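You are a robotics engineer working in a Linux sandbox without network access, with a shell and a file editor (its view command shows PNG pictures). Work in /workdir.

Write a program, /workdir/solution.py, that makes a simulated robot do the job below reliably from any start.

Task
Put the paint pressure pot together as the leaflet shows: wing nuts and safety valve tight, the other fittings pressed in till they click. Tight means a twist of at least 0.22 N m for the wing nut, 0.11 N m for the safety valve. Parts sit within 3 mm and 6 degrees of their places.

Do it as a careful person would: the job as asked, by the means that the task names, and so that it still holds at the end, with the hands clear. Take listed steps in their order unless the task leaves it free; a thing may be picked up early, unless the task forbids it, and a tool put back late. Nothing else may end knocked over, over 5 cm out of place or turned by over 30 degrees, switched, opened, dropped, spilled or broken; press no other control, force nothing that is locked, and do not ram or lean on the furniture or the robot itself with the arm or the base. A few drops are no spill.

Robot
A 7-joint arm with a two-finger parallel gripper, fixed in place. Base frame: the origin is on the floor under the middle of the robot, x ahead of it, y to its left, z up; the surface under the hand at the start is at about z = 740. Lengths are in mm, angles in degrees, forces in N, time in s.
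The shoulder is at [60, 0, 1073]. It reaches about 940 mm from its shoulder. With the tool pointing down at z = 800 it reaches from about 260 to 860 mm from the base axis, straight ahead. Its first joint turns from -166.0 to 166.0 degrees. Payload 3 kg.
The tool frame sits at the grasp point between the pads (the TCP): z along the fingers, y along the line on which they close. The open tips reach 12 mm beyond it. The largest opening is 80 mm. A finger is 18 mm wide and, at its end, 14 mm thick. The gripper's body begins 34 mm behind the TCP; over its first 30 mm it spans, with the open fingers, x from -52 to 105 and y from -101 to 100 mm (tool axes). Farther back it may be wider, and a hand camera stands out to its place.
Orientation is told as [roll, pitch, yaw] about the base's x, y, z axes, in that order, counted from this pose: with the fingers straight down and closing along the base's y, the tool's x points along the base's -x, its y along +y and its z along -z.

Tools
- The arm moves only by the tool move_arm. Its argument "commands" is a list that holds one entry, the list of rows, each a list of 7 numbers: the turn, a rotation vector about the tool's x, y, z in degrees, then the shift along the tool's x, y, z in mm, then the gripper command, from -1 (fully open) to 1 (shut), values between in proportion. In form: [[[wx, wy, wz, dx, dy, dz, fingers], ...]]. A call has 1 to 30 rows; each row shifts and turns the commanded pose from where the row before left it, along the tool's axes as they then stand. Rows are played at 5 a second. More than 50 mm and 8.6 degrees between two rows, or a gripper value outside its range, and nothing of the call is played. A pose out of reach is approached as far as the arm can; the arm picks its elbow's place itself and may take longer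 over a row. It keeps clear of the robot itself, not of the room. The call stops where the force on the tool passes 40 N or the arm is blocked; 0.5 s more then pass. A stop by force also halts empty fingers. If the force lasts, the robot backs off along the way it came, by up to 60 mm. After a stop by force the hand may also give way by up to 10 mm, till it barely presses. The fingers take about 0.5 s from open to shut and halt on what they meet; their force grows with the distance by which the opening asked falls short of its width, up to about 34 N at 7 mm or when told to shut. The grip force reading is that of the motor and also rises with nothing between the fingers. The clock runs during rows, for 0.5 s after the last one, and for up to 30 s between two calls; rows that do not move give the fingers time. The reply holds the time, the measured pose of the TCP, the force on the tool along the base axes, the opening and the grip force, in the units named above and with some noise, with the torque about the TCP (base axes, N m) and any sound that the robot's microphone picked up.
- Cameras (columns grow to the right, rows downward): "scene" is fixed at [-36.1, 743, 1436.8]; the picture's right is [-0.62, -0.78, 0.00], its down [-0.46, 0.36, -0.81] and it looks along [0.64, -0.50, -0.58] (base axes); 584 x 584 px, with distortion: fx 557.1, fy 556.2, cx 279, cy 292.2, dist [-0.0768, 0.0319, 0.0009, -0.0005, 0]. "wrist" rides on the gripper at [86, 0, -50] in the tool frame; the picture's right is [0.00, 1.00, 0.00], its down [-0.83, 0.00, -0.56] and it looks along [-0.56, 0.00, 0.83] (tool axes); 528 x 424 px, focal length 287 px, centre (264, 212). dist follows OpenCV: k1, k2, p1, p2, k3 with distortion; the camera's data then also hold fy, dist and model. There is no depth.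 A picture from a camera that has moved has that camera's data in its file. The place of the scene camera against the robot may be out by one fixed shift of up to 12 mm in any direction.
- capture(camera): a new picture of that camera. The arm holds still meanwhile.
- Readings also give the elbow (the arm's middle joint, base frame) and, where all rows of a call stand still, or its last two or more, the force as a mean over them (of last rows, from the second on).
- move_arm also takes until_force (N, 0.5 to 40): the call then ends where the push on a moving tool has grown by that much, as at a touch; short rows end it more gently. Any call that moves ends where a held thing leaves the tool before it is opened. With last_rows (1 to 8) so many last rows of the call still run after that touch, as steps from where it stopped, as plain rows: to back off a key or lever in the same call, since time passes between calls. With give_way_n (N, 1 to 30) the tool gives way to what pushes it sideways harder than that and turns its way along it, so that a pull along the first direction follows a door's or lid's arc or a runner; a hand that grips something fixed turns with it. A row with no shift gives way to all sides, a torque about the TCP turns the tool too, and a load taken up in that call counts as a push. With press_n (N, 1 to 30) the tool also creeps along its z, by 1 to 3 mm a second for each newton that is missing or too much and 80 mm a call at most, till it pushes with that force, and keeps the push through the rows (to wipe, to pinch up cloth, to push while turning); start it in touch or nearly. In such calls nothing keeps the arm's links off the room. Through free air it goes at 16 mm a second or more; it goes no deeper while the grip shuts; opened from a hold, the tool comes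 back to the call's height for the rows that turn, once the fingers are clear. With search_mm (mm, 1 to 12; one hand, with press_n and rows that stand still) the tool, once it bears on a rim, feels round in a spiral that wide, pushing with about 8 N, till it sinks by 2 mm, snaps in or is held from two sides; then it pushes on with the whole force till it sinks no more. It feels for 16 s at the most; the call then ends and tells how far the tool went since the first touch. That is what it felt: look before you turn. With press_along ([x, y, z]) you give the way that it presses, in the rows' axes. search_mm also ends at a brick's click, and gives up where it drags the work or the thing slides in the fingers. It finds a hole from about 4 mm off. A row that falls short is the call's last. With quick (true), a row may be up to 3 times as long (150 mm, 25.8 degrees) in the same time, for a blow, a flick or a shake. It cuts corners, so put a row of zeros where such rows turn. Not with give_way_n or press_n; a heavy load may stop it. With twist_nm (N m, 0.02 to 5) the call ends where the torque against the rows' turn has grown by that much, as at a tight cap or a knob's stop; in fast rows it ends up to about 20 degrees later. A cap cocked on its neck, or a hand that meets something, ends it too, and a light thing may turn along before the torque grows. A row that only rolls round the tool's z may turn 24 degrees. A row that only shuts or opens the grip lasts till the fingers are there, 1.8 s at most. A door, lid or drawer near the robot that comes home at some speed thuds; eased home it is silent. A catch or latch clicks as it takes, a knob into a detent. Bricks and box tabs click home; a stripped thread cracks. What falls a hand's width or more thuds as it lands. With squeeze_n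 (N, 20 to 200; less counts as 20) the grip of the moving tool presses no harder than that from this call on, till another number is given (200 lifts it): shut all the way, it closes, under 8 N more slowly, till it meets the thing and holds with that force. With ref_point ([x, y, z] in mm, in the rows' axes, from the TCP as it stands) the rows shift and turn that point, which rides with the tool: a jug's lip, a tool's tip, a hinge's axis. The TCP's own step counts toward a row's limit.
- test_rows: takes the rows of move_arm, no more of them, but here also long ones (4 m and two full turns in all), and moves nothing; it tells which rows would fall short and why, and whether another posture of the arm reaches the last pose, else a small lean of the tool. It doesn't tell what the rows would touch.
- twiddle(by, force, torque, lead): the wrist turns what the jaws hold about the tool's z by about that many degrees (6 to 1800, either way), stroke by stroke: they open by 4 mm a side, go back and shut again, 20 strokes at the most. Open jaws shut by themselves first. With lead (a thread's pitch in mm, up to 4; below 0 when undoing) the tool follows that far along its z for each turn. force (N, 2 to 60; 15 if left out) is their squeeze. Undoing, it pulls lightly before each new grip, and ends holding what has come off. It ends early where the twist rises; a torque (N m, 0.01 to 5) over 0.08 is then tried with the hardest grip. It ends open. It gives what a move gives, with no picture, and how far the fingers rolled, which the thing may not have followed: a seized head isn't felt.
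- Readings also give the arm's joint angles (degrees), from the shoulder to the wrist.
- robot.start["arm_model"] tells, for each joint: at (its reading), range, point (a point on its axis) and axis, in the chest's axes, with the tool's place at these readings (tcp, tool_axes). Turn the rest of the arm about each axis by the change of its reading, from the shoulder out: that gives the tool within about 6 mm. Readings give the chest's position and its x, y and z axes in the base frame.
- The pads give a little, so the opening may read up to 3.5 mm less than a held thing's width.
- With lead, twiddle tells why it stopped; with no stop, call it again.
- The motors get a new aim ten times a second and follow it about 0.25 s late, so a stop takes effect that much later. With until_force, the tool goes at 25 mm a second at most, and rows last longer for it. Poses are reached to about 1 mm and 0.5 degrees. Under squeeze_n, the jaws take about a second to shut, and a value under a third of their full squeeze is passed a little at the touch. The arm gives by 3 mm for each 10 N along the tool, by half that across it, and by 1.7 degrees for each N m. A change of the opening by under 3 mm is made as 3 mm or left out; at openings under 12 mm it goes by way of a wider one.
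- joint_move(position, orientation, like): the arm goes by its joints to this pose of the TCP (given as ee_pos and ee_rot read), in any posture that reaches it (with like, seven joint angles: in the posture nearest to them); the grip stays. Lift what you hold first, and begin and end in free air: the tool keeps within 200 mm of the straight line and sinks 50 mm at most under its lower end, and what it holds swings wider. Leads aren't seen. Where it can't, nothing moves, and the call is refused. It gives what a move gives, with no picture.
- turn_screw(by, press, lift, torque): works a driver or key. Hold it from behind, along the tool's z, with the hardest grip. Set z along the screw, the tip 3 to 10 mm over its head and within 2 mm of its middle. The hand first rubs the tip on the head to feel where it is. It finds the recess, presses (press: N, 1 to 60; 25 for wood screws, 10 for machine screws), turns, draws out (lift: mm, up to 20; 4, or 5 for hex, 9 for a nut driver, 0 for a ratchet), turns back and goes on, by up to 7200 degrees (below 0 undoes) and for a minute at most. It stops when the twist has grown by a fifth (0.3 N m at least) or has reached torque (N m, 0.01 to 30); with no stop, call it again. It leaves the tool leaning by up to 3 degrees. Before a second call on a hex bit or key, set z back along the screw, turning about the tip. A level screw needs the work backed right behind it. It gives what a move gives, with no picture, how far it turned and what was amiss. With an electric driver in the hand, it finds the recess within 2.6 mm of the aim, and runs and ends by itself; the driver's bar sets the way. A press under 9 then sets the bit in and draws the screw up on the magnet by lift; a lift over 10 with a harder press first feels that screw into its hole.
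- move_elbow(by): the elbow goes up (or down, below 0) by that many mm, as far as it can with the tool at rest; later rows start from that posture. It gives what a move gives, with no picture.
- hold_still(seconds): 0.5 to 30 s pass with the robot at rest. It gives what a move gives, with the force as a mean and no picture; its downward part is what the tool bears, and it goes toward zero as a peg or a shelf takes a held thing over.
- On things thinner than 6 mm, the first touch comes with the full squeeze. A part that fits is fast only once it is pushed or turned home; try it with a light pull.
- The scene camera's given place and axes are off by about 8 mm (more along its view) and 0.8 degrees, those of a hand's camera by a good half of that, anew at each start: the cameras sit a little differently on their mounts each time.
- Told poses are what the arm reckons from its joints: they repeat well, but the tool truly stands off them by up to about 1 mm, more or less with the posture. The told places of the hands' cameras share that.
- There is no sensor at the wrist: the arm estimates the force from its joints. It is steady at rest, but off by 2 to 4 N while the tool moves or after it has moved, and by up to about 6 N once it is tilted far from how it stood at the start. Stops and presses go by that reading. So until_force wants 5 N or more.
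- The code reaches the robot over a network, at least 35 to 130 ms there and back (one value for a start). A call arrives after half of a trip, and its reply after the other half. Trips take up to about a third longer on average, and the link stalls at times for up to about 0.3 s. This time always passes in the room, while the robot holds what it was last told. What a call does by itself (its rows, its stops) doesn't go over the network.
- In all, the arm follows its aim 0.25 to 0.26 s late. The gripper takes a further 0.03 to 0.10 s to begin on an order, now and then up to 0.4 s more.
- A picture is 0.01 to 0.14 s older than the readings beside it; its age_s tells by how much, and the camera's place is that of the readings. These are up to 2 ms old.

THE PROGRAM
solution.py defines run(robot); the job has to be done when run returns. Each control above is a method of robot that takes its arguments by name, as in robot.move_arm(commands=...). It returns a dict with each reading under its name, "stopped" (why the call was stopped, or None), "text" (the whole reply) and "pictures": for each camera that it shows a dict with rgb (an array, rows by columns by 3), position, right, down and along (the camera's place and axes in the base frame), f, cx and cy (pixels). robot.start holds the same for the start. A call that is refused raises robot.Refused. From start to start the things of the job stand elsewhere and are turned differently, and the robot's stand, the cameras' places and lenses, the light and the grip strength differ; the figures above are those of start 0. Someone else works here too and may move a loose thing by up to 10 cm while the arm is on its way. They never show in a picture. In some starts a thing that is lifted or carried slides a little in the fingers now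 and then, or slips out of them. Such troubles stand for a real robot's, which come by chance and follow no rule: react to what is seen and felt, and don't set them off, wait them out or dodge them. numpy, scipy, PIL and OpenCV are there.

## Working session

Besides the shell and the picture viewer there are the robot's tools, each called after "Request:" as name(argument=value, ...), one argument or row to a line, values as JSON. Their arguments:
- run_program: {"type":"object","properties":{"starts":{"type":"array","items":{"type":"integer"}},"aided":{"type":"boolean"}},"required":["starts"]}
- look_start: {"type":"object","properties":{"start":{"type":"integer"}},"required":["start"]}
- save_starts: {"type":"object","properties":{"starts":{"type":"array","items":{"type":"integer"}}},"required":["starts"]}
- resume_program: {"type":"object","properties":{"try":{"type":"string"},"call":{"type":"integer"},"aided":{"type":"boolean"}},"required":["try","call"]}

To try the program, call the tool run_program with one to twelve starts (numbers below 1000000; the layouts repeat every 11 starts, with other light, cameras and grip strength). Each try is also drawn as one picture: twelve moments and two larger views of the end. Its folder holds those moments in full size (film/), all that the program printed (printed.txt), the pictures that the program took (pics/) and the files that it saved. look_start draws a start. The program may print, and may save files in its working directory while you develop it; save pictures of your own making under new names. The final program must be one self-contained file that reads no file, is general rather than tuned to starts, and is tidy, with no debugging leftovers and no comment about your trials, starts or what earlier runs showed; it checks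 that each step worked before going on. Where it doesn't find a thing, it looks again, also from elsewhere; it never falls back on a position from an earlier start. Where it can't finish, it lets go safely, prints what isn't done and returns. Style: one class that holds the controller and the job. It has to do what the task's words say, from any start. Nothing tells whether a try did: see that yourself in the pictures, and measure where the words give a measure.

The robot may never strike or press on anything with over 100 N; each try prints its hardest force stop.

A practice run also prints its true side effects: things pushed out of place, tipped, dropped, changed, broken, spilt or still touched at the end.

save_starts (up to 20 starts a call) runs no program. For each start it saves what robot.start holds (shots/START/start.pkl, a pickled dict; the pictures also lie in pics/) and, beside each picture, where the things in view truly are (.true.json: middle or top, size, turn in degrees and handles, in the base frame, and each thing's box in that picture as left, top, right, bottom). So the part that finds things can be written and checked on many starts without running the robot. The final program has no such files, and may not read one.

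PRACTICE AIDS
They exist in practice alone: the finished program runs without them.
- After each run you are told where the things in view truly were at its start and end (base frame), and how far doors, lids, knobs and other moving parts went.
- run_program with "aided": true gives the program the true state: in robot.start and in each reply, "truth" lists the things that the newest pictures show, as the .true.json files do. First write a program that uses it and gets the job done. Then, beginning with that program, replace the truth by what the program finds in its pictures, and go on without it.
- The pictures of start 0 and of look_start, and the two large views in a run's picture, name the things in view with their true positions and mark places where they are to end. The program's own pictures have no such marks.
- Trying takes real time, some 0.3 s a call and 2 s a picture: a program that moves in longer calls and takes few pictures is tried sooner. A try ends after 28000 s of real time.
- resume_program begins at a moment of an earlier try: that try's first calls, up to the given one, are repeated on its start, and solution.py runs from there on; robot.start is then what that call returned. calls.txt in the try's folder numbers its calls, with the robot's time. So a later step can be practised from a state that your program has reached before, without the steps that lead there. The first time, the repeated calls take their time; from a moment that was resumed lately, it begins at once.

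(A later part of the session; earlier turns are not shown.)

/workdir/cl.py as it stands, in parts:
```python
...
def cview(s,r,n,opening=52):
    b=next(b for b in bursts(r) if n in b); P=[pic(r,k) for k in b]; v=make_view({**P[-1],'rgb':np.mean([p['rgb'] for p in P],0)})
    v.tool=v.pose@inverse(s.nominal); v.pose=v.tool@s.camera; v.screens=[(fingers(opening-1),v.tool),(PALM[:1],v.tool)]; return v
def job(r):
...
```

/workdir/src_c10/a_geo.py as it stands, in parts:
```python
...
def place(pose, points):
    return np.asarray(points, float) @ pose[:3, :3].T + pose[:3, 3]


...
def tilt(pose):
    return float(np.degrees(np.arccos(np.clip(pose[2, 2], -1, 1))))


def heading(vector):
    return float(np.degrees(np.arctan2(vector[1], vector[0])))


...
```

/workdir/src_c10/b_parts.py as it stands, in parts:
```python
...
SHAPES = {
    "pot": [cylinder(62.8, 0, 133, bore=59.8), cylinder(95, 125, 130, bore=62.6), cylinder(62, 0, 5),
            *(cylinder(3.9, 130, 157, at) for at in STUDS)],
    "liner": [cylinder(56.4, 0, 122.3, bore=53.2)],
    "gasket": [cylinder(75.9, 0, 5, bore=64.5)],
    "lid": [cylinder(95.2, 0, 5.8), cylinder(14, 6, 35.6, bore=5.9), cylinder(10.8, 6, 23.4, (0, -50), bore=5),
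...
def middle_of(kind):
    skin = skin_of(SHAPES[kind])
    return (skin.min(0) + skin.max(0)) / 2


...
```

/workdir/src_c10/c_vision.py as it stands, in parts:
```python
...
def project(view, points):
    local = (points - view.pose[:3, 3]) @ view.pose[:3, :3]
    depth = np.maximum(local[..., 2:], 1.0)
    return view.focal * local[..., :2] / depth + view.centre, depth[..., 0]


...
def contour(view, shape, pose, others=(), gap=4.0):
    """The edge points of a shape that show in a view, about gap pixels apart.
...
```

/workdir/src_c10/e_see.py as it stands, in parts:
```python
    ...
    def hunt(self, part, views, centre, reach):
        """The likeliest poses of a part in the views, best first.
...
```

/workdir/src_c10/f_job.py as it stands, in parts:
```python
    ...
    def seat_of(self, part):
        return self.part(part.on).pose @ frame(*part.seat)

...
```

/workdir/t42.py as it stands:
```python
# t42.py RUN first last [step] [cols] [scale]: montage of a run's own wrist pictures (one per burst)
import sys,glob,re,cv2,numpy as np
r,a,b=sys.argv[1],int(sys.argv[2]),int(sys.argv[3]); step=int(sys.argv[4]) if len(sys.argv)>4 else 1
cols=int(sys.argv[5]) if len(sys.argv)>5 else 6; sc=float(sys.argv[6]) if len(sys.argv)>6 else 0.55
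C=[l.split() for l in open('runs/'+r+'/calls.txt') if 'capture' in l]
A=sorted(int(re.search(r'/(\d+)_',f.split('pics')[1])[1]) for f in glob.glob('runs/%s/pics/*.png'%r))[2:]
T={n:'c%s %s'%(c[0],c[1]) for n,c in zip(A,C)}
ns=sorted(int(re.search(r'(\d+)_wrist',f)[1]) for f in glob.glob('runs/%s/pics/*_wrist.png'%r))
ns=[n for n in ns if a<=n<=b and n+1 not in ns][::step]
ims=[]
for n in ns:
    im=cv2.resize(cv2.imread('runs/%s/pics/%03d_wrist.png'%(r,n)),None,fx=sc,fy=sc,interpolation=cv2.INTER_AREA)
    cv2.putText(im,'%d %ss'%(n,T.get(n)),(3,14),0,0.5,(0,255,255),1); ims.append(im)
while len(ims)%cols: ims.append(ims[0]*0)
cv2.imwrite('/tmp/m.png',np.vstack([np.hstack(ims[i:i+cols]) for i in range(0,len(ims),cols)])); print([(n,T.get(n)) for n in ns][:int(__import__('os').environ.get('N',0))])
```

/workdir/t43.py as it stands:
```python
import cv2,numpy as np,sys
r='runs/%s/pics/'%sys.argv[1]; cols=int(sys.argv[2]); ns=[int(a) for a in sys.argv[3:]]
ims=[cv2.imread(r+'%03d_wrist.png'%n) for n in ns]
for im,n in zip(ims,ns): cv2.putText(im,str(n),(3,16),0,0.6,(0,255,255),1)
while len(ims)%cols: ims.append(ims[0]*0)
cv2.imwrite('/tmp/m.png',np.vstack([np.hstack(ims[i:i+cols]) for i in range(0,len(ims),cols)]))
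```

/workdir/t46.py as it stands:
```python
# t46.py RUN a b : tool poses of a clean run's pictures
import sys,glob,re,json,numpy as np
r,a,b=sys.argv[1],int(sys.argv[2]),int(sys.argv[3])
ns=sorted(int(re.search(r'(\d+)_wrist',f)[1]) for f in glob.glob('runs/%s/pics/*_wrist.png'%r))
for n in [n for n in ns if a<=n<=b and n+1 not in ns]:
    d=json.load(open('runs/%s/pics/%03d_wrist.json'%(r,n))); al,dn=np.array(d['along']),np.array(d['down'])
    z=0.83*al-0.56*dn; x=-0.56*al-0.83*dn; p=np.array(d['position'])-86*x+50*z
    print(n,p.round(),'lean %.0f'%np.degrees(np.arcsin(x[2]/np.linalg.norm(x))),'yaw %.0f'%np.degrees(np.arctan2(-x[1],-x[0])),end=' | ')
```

View /tmp/m.png

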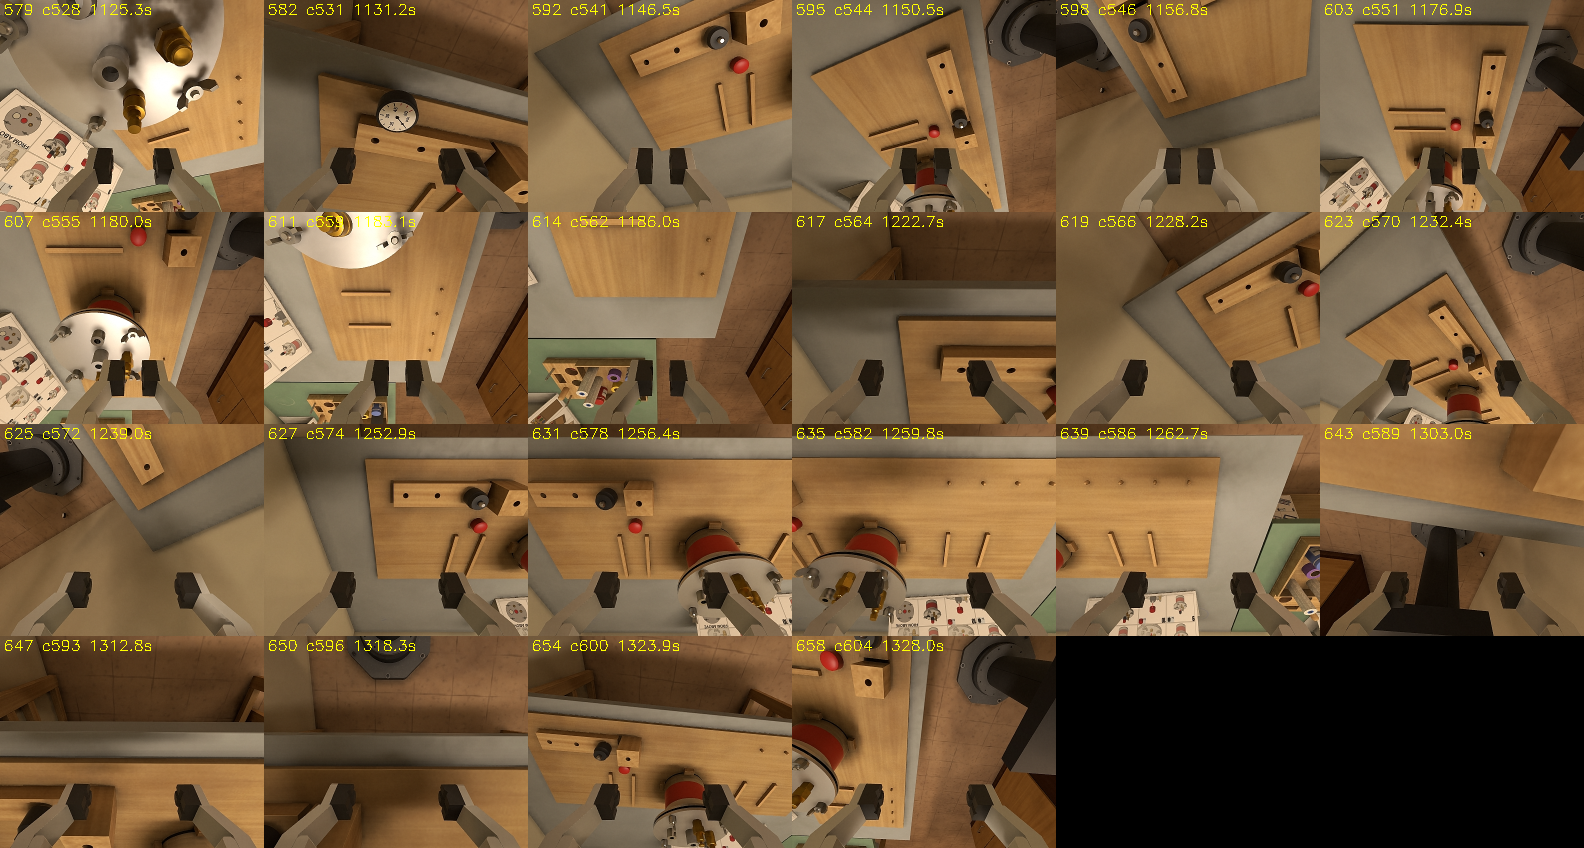

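```bash
cd /workdir && python3 t46.py 048_start133 90 560; echo; python3 t42.py 048_start133 300 560 1 8 0.42
```

```text
96 [ 796. -153.  796.] lean -0 yaw 45 | 100 [738.  35. 911.] lean 0 yaw 25 | 103 [736.  34. 902.] lean 0 yaw 25 | 108 [736.  33. 953.] lean -0 yaw 25 | 111 [722. 339. 890.] lean -0 yaw 60 | 118 [722. 338. 810.] lean -0 yaw 61 | 120 [706.  97. 949.] lean -0 yaw 61 | 127 [706.  97. 969.] lean -0 yaw 60 | 130 [639. 456. 824.] lean -0 yaw 105 | 156 [606. 307. 828.] lean -0 yaw 164 | 167 [632. 308. 790.] lean -0 yaw 149 | 169 [647. 155. 937.] lean -0 yaw 61 | 216 [647. 155. 968.] lean -0 yaw -29 | 220 [623. 410. 825.] lean -25 yaw -166 | 223 [594. 400. 825.] lean -0 yaw 95 | 225 [623. 407. 825.] lean -27 yaw -166 | 228 [594. 400. 825.] lean -0 yaw 94 | 230 [624. 408. 825.] lean -27 yaw -165 | 233 [594. 400. 825.] lean -0 yaw 94 | 235 [623. 407. 825.] lean -27 yaw -166 | 238 [593. 400. 825.] lean -0 yaw 94 | 241 [623. 407. 825.] lean -27 yaw -166 | 244 [593. 400. 825.] lean 0 yaw 94 | 246 [624. 407. 824.] lean -27 yaw -165 | 249 [592. 400. 825.] lean -0 yaw 95 | 266 [626. 319. 825.] lean -0 yaw 104 | 287 [606. 308. 828.] lean -0 yaw 164 | 290 [608. 312. 828.] lean -0 yaw 98 | 297 [631. 312. 798.] lean -0 yaw 97 | 299 [767.  39. 942.] lean -0 yaw 49 | 304 [764.  39. 934.] lean -0 yaw 49 | 309 [765.  39. 930.] lean -0 yaw 49 | 317 [765.  38. 921.] lean -0 yaw 49 | 358 [765.  38. 968.] lean -0 yaw -10 | 360 [578. 353. 826.] lean -0 yaw 10 | 364 [ 544.  334. 1010.] lean -0 yaw 35 | 368 [ 600.  325. 1010.] lean -0 yaw 124 | 373 [ 555.  390. 1010.] lean -0 yaw -55 | 378 [ 648. -293. 1031.] lean 0 yaw 90 | 382 [ 648.  -32. 1031.] lean -0 yaw 90 | 386 [ 646.  227. 1031.] lean -0 yaw 90 | 389 [ 646.  488. 1030.] lean -0 yaw 90 | 392 [581. 349. 825.] lean -0 yaw 112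 | 414 [596. 338. 828.] lean -0 yaw 47 | 417 [589. 342. 828.] lean -0 yaw 118 | 424 [631. 341. 788.] lean -0 yaw 118 | 427 [649.  40. 938.] lean -0 yaw 49 | 434 [650.  40. 926.] lean -0 yaw 49 | 442 [647.  39. 916.] lean -0 yaw 49 | 483 [649.  39. 968.] lean -0 yaw -31 | 487 [649.  40. 978.] lean -0 yaw 58 | 490 [556. 204. 813.] lean 45 yaw 76 | 500 [546. 161. 825.] lean -0 yaw -13 | 504 [ 510.  155. 1010.] lean -0 yaw 19 | 508 [ 560.  129. 1010.] lean -0 yaw 108 | 511 [ 534.  205. 1010.] lean -0 yaw -71 | 513 [597. 201. 822.] lean -25 yaw -69 | 532 [600. 332. 825.] lean -0 yaw 122 | 547 [599. 334. 824.] lean -0 yaw 137 | 
[]
```

View /tmp/m.png

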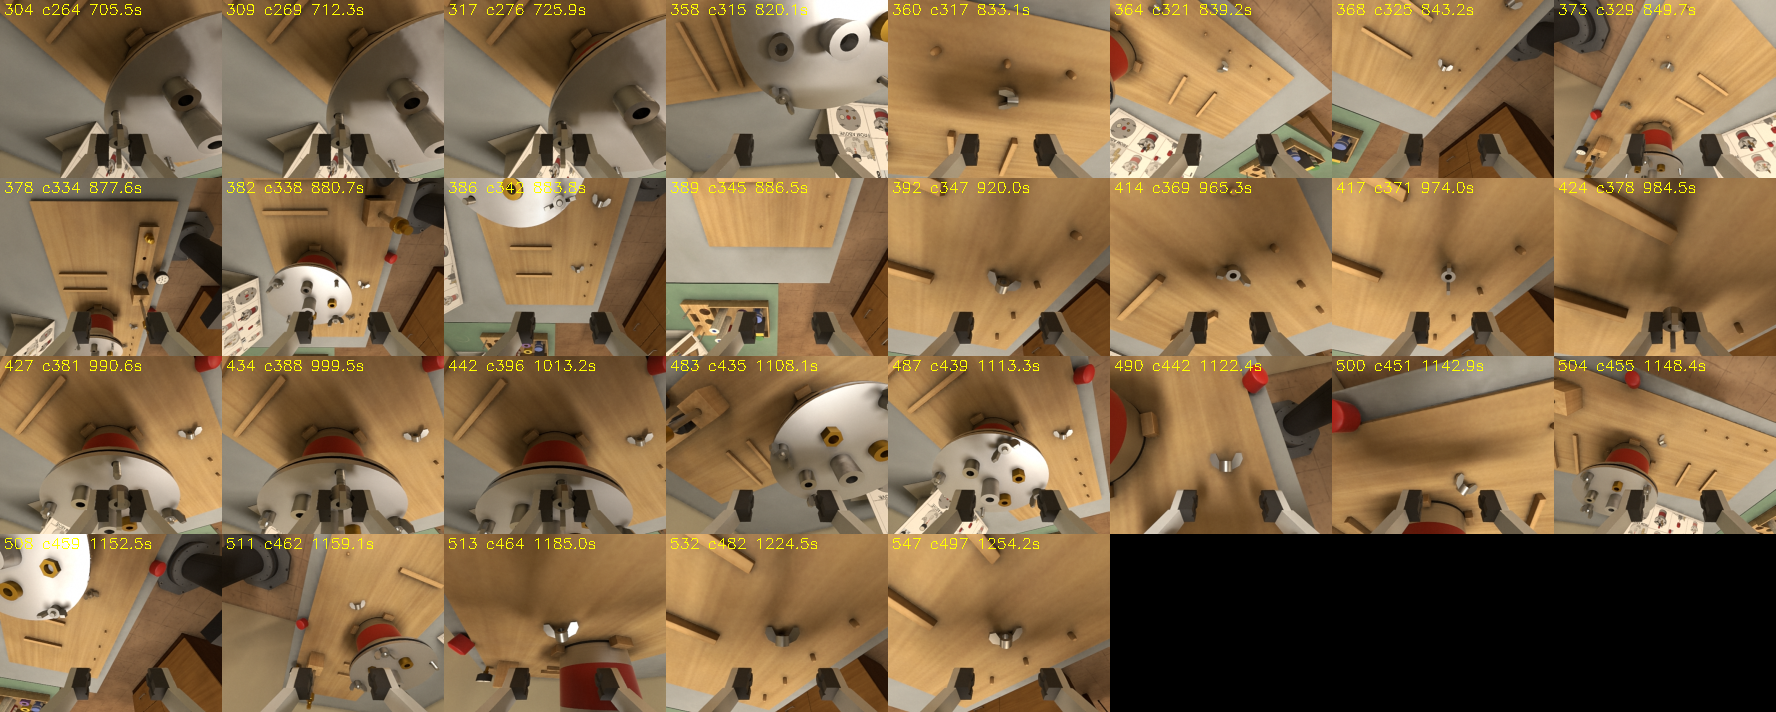

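```bash
cd /workdir && cat > t49.py <<'P'
from cl import *
r='048_start133'; s=job(r)
for p in s.parts[:4]: p.pose=s.seat_of(p); p.placed=True
nut=s.parts[4]; ims=[]
for n,c in ((220,(587,400,760)),(223,(587,400,760)),(225,(587,400,760)),(228,(587,400,760)),(249,(587,400,760)),(360,(576,355,760)),(500,(560,175,760))):
    v=cview(s,r,n,52); F=s.hunt(nut,[v],np.array(c,float),20)
    print(n,[(round(sc,2),place(p,middle_of('nut')).round().tolist(),round(tilt(p)),round(heading(p[:3,2])),round(np.degrees(np.arcsin(p[2,0])))) for sc,p in F[:4]])
    im=np.ascontiguousarray(v.rgb[...,::-1]).astype(np.uint8); 
    c2=project(v,place(F[0][1],middle_of('nut')))[0]; x,y=np.clip(c2.astype(int),50,[478,374])
    crop=cv2.resize(im[y-50:y+50,x-50:x+50],None,fx=4,fy=4,interpolation=cv2.INTER_CUBIC); raw=crop.copy()
    for q in project(v,contour(v,SHAPES['nut'],F[0][1],(),2)[0])[0]: cv2.circle(crop,tuple(((q-(x-50,y-50)+0.5)*4).astype(int).tolist()),1,(0,0,255),-1)
    ims.append(np.vstack([raw,crop]))
cv2.imwrite('/tmp/m.png',cv2.resize(np.hstack(ims),None,fx=0.6,fy=0.6))
P
python3 t49.py
```

```text
220 [(0.59, [587.0, 399.0, 760.0], 90, 4, 17), (0.32, [587.0, 399.0, 760.0], 89, 2, 5), (0.26, [602.0, 384.0, 762.0], 95, -58, 27), (0.23, [604.0, 381.0, 762.0], 81, -43, 24)]
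223 [(0.6, [587.0, 399.0, 760.0], 89, 5, 17), (0.59, [587.0, 399.0, 760.0], 89, 5, 17), (0.26, [585.0, 413.0, 763.0], 80, -174, 30), (0.25, [585.0, 412.0, 765.0], 83, 6, -31)]
225 [(0.63, [587.0, 399.0, 760.0], 90, 4, 17), (0.62, [588.0, 399.0, 760.0], 90, 4, 18), (0.27, [590.0, 383.0, 761.0], 17, -171, -2), (0.26, [605.0, 379.0, 762.0], 85, -39, 23)]
228 [(0.61, [587.0, 399.0, 760.0], 89, 5, 17), (0.61, [587.0, 399.0, 760.0], 89, 5, 17), (0.26, [585.0, 412.0, 764.0], 83, 5, -30), (0.22, [585.0, 413.0, 763.0], 79, -174, 29)]
249 [(0.59, [588.0, 399.0, 761.0], 89, 4, 17), (0.59, [588.0, 399.0, 761.0], 89, 4, 17), (0.32, [587.0, 413.0, 762.0], 90, -175, 24), (0.23, [591.0, 384.0, 763.0], 3, -130, 3)]
360 [(0.43, [578.0, 357.0, 757.0], 85, -79, 25), (0.39, [576.0, 357.0, 762.0], 95, -82, -23), (0.28, [564.0, 352.0, 765.0], 124, -162, 3), (0.26, [576.0, 356.0, 758.0], 72, 113, 26)]
500 [(0.35, [587.0, 171.0, 768.0], 60, 61, 23), (0.31, [593.0, 170.0, 765.0], 57, 64, 44), (0.31, [587.0, 172.0, 766.0], 75, 70, 75), (0.24, [588.0, 171.0, 765.0], 67, 64, 31)]
```

View /tmp/m.png

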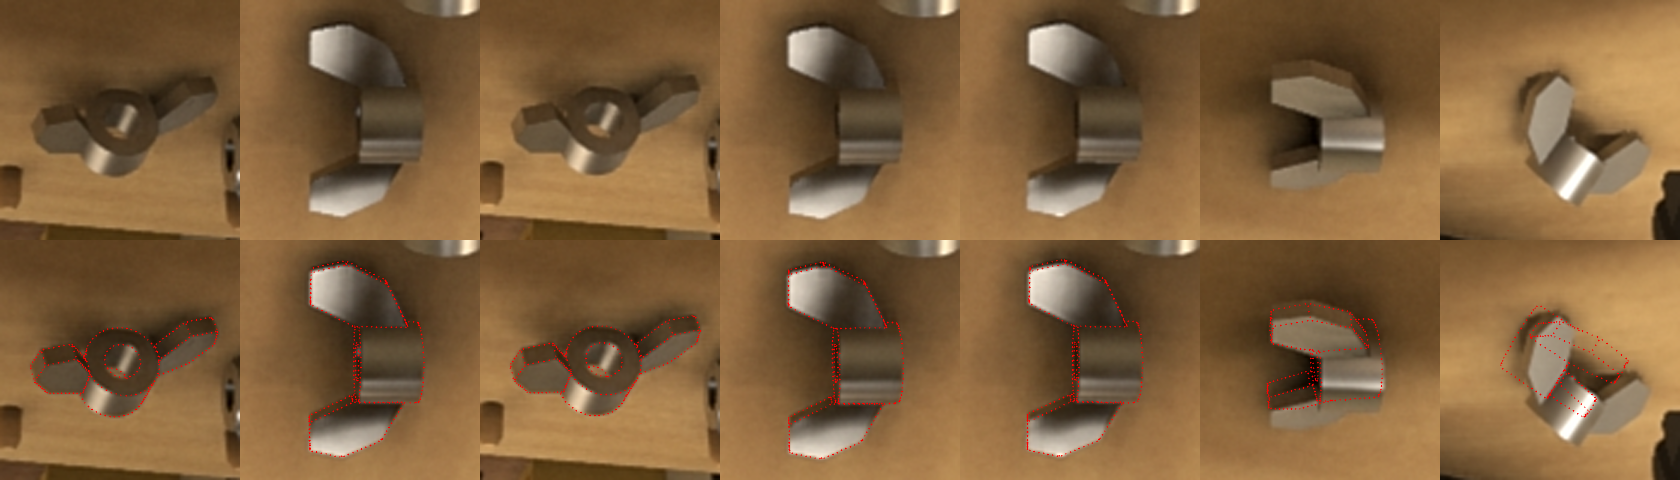

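```bash
cd /workdir && python3 t46.py 048_start132 510 582; echo; python3 t46.py 048_start139 640 790; echo;  sed -n 470,528p runs/048_start132/calls.txt | tr '\n' ';'; python3 t43.py 048_start132 3 530 534 543 556 561 565
```

```text
512 [656. 145. 977.] lean -0 yaw 73 | 516 [556. -28. 963.] lean -0 yaw 45 | 526 [630. -27. 953.] lean -0 yaw 45 | 530 [ 708.  187. 1067.] lean 0 yaw 63 | 534 [ 708.  187. 1062.] lean -1 yaw 63 | 543 [ 708.  188. 1058.] lean -2 yaw 63 | 550 [ 710.  186. 1056.] lean -3 yaw 62 | 556 [ 713.  190. 1056.] lean -2 yaw 63 | 561 [ 713.  190. 1094.] lean -3 yaw 63 | 565 [ 708.  187. 1067.] lean -3 yaw 63 | 579 [709. 187. 976.] lean -4 yaw 63 | 582 [ 491. -214.  849.] lean -0 yaw 15 | 
644 [715. 150. 969.] lean 0 yaw -12 | 649 [ 506. -277.  846.] lean -0 yaw 1 | 659 [ 580. -276.  806.] lean -0 yaw 1 | 663 [608.  96. 942.] lean -0 yaw 48 | 687 [606.  95. 976.] lean -0 yaw 12 | 691 [506. -77. 963.] lean -0 yaw 0 | 701 [581. -77. 963.] lean -0 yaw 15 | 705 [ 657.  138. 1066.] lean -2 yaw 54 | 712 [ 657.  138. 1055.] lean -2 yaw 53 | 720 [ 658.  139. 1054.] lean -3 yaw 53 | 726 [ 662.  143. 1052.] lean -3 yaw 54 | 731 [ 661.  143. 1091.] lean -5 yaw 54 | 735 [ 656.  138. 1064.] lean -6 yaw 54 | 745 [ 657.  138. 1052.] lean -6 yaw 54 | 756 [656. 138. 972.] lean -7 yaw 54 | 765 [656. 138. 973.] lean -7 yaw 54 | 769 [571. -82. 848.] lean 0 yaw 30 | 777 [572. -80. 807.] lean 0 yaw 30 | 782 [654.  42. 958.] lean -0 yaw 49 | 
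470 1030.7 s move_arm;471 1031.7 s move_arm;472 1033.3 s move_arm;473 1035.4 s move_arm;474 1035.5 s capture;475 1035.6 s capture;476 1035.7 s capture;477 1039.8 s move_arm;478 1039.8 s capture;479 1039.9 s capture;480 1040.0 s capture;481 1042.7 s move_arm;482 1042.7 s capture;483 1042.8 s capture;484 1043.0 s capture;485 1045.5 s move_arm;486 1046.5 s move_arm;487 1047.5 s move_arm;488 1049.2 s move_arm;489 1050.6 s move_arm;490 1052.1 s move_arm;491 1052.3 s capture;492 1052.4 s capture;493 1052.5 s capture;494 1054.9 s move_arm;495 1055.9 s move_arm;496 1057.5 s move_arm;497 1074.7 s move_arm;498 1074.8 s capture;499 1074.9 s capture;500 1075.0 s capture;501 1078.1 s move_arm;502 1095.3 s move_arm;503 1095.3 s capture;504 1095.4 s capture;505 1095.5 s capture;506 1098.6 s move_arm;507 1101.0 s move_arm;508 1101.1 s capture;509 1101.2 s capture;510 1101.3 s capture;511 1103.5 s move_arm;512 1103.6 s capture;513 1103.7 s capture;514 1103.8 s capture;515 1106.3 s move_arm;516 1107.3 s move_arm;517 1108.3 s move_arm;518 1109.3 s move_arm;519 1111.7 s move_arm;520 1117.1 s move_arm;521 1118.5 s move_arm;522 1121.1 s move_arm;523 1122.1 s move_arm;524 1123.5 s move_arm;525 1125.0 s move_arm;526 1125.1 s capture;527 1125.2 s capture;528 1125.3 s capture;
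```

View /tmp/m.png

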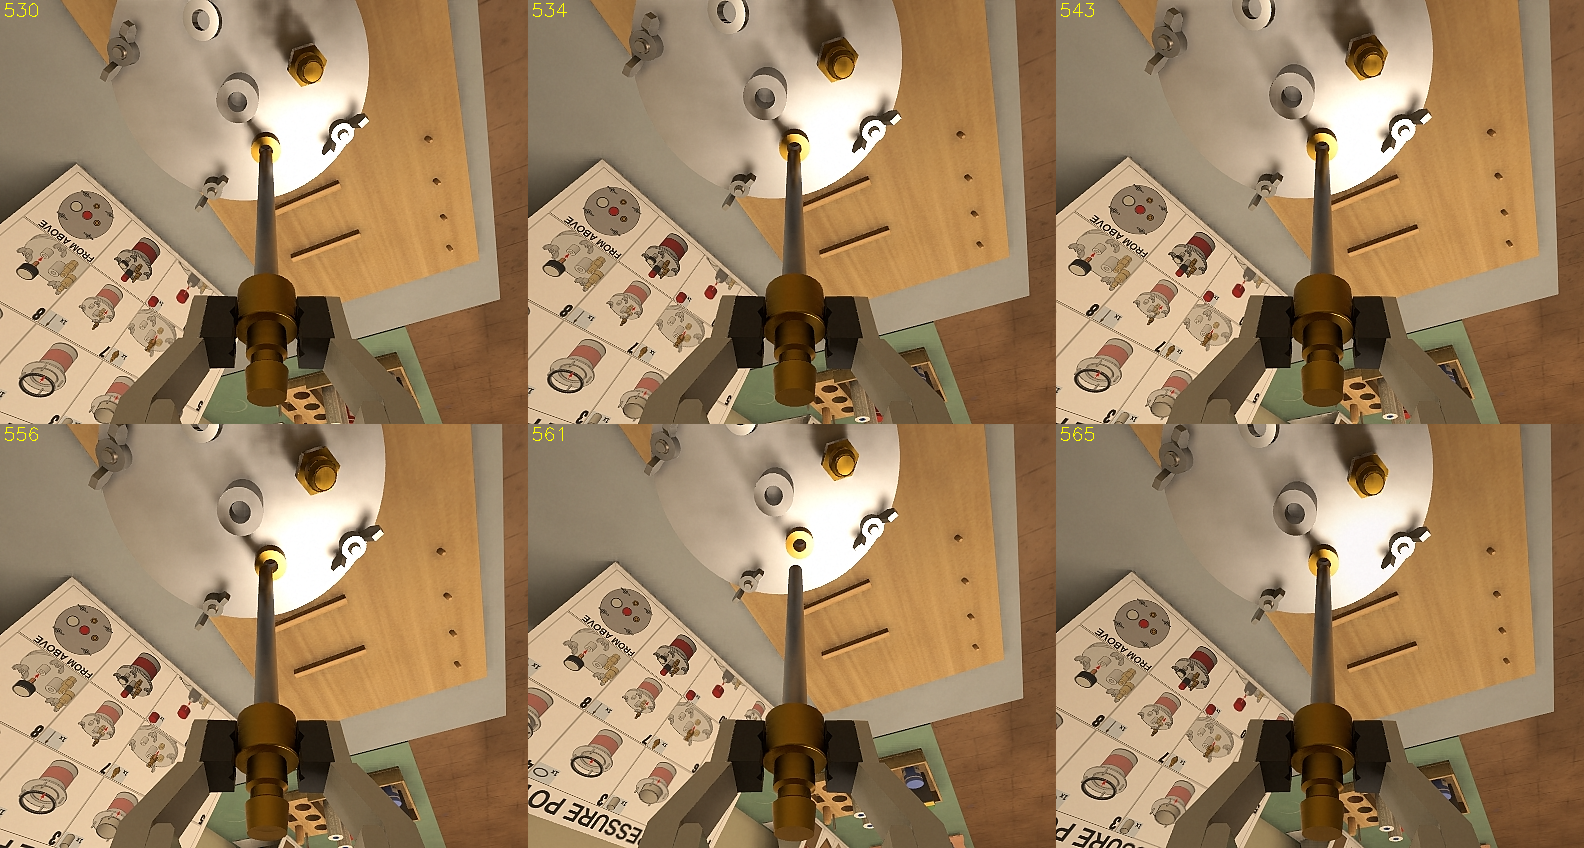

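```bash
cd /workdir && python3 t46.py 048_start140 110 560; echo; python3 t42.py 048_start140 110 560 1 9 0.38
```

```text
116 [427. 471. 952.] lean 1 yaw 70 | 121 [203. 676. 890.] lean -0 yaw 105 | 129 [202. 676. 809.] lean -0 yaw 120 | 133 [360. 496. 947.] lean -1 yaw 120 | 141 [360. 495. 967.] lean -0 yaw 120 | 145 [ 92. 772. 824.] lean -0 yaw 108 | 172 [114. 587. 827.] lean -0 yaw 70 | 180 [141. 610. 788.] lean -0 yaw 54 | 185 [276. 495. 937.] lean -0 yaw 116 | 233 [278. 494. 968.] lean -0 yaw 11 | 237 [ -4. 704. 825.] lean -0 yaw 51 | 261 [114. 587. 828.] lean -0 yaw 70 | 265 [118. 584. 827.] lean -0 yaw 141 | 275 [143. 607. 788.] lean -0 yaw 141 | 279 [444. 494. 937.] lean 0 yaw 95 | 337 [444. 493. 969.] lean -0 yaw 29 | 341 [-23. 609. 824.] lean -0 yaw 49 | 358 [  84.  617. 1010.] lean -0 yaw 88 | 362 [ 124.  656. 1009.] lean -0 yaw 178 | 366 [  44.  659. 1010.] lean -0 yaw -2 | 372 [ 80. 691. 825.] lean -0 yaw -83 | 390 [119. 588. 824.] lean -0 yaw -170 | 415 [114. 587. 828.] lean -0 yaw 70 | 425 [139. 611. 788.] lean -0 yaw 86 | 429 [360. 411. 938.] lean 0 yaw 94 | 478 [361. 411. 968.] lean -0 yaw 20 | 482 [305. 333. 824.] lean -0 yaw 91 | 499 [ 105.  532. 1010.] lean -0 yaw 85 | 503 [ 147.  568. 1010.] lean 0 yaw 175 | 507 [  68.  574. 1010.] lean -0 yaw -5 | 512 [ 80. 590. 825.] lean -0 yaw -90 | 527 [ 595.  176. 1030.] lean -0 yaw 135 | 531 [ 411.  362. 1030.] lean -0 yaw 135 | 535 [ 226.  543. 1029.] lean 0 yaw 135 | 539 [  42.  728. 1031.] lean -0 yaw 135 | 544 [ 80. 575. 828.] lean -0 yaw -168 | 554 [128. 622. 787.] lean -0 yaw -168 | 558 [361. 577. 936.] lean -1 yaw 105 | 
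[]
```

View /tmp/m.png

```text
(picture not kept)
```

```bash
cd /workdir && cat t47.py
```

```text
import glob,re,sys,collections
st=collections.defaultdict(list)
for r in sorted(sum((glob.glob(a) for a in sys.argv[1:]),[])):
    L=open(r+'/log.txt').read().splitlines(); t0=None; pend=None
    for l in L:
        m=re.match(r'\[(\d+)\] locate nut (True|False)(?:.*? t([\d.]+))?',l)
        if m:
            t=float(m[3]) if m[3] else -1
            if pend: st[pend[0]].append((r[5:8]+'_'+r[14:],pend[1],round(t))); pend=None
            t0=t
        m=re.match(r'\[(\d+)\] pick nut op (\S+) hold \[(.*?)\] (.*)',l)
        if m: pk=(int(m[1]),m[2],m[3].split(),m[4])
        if '] stand_up' in l: pend=(('stand',0 if t0<105 else 124),pk)
        if '] put_down' in l and t0 is not None and 'nut' in lastpick: pend=(('lay',0 if t0<105 else 124),pk)
        if '] pick ' in l: lastpick=l
for k,v in st.items():
    print(k,len(v),collections.Counter('up' if 0<=t<20 else 'lost' if t<0 else 'lie' if t<105 else '124' for _,_,t in v))
for k in (('stand',124),('lay',124)):
    for x in st[k]: print(x)
for x in st[('stand',0)]:
    if not 0<=x[2]<20: print('90:',x)
```

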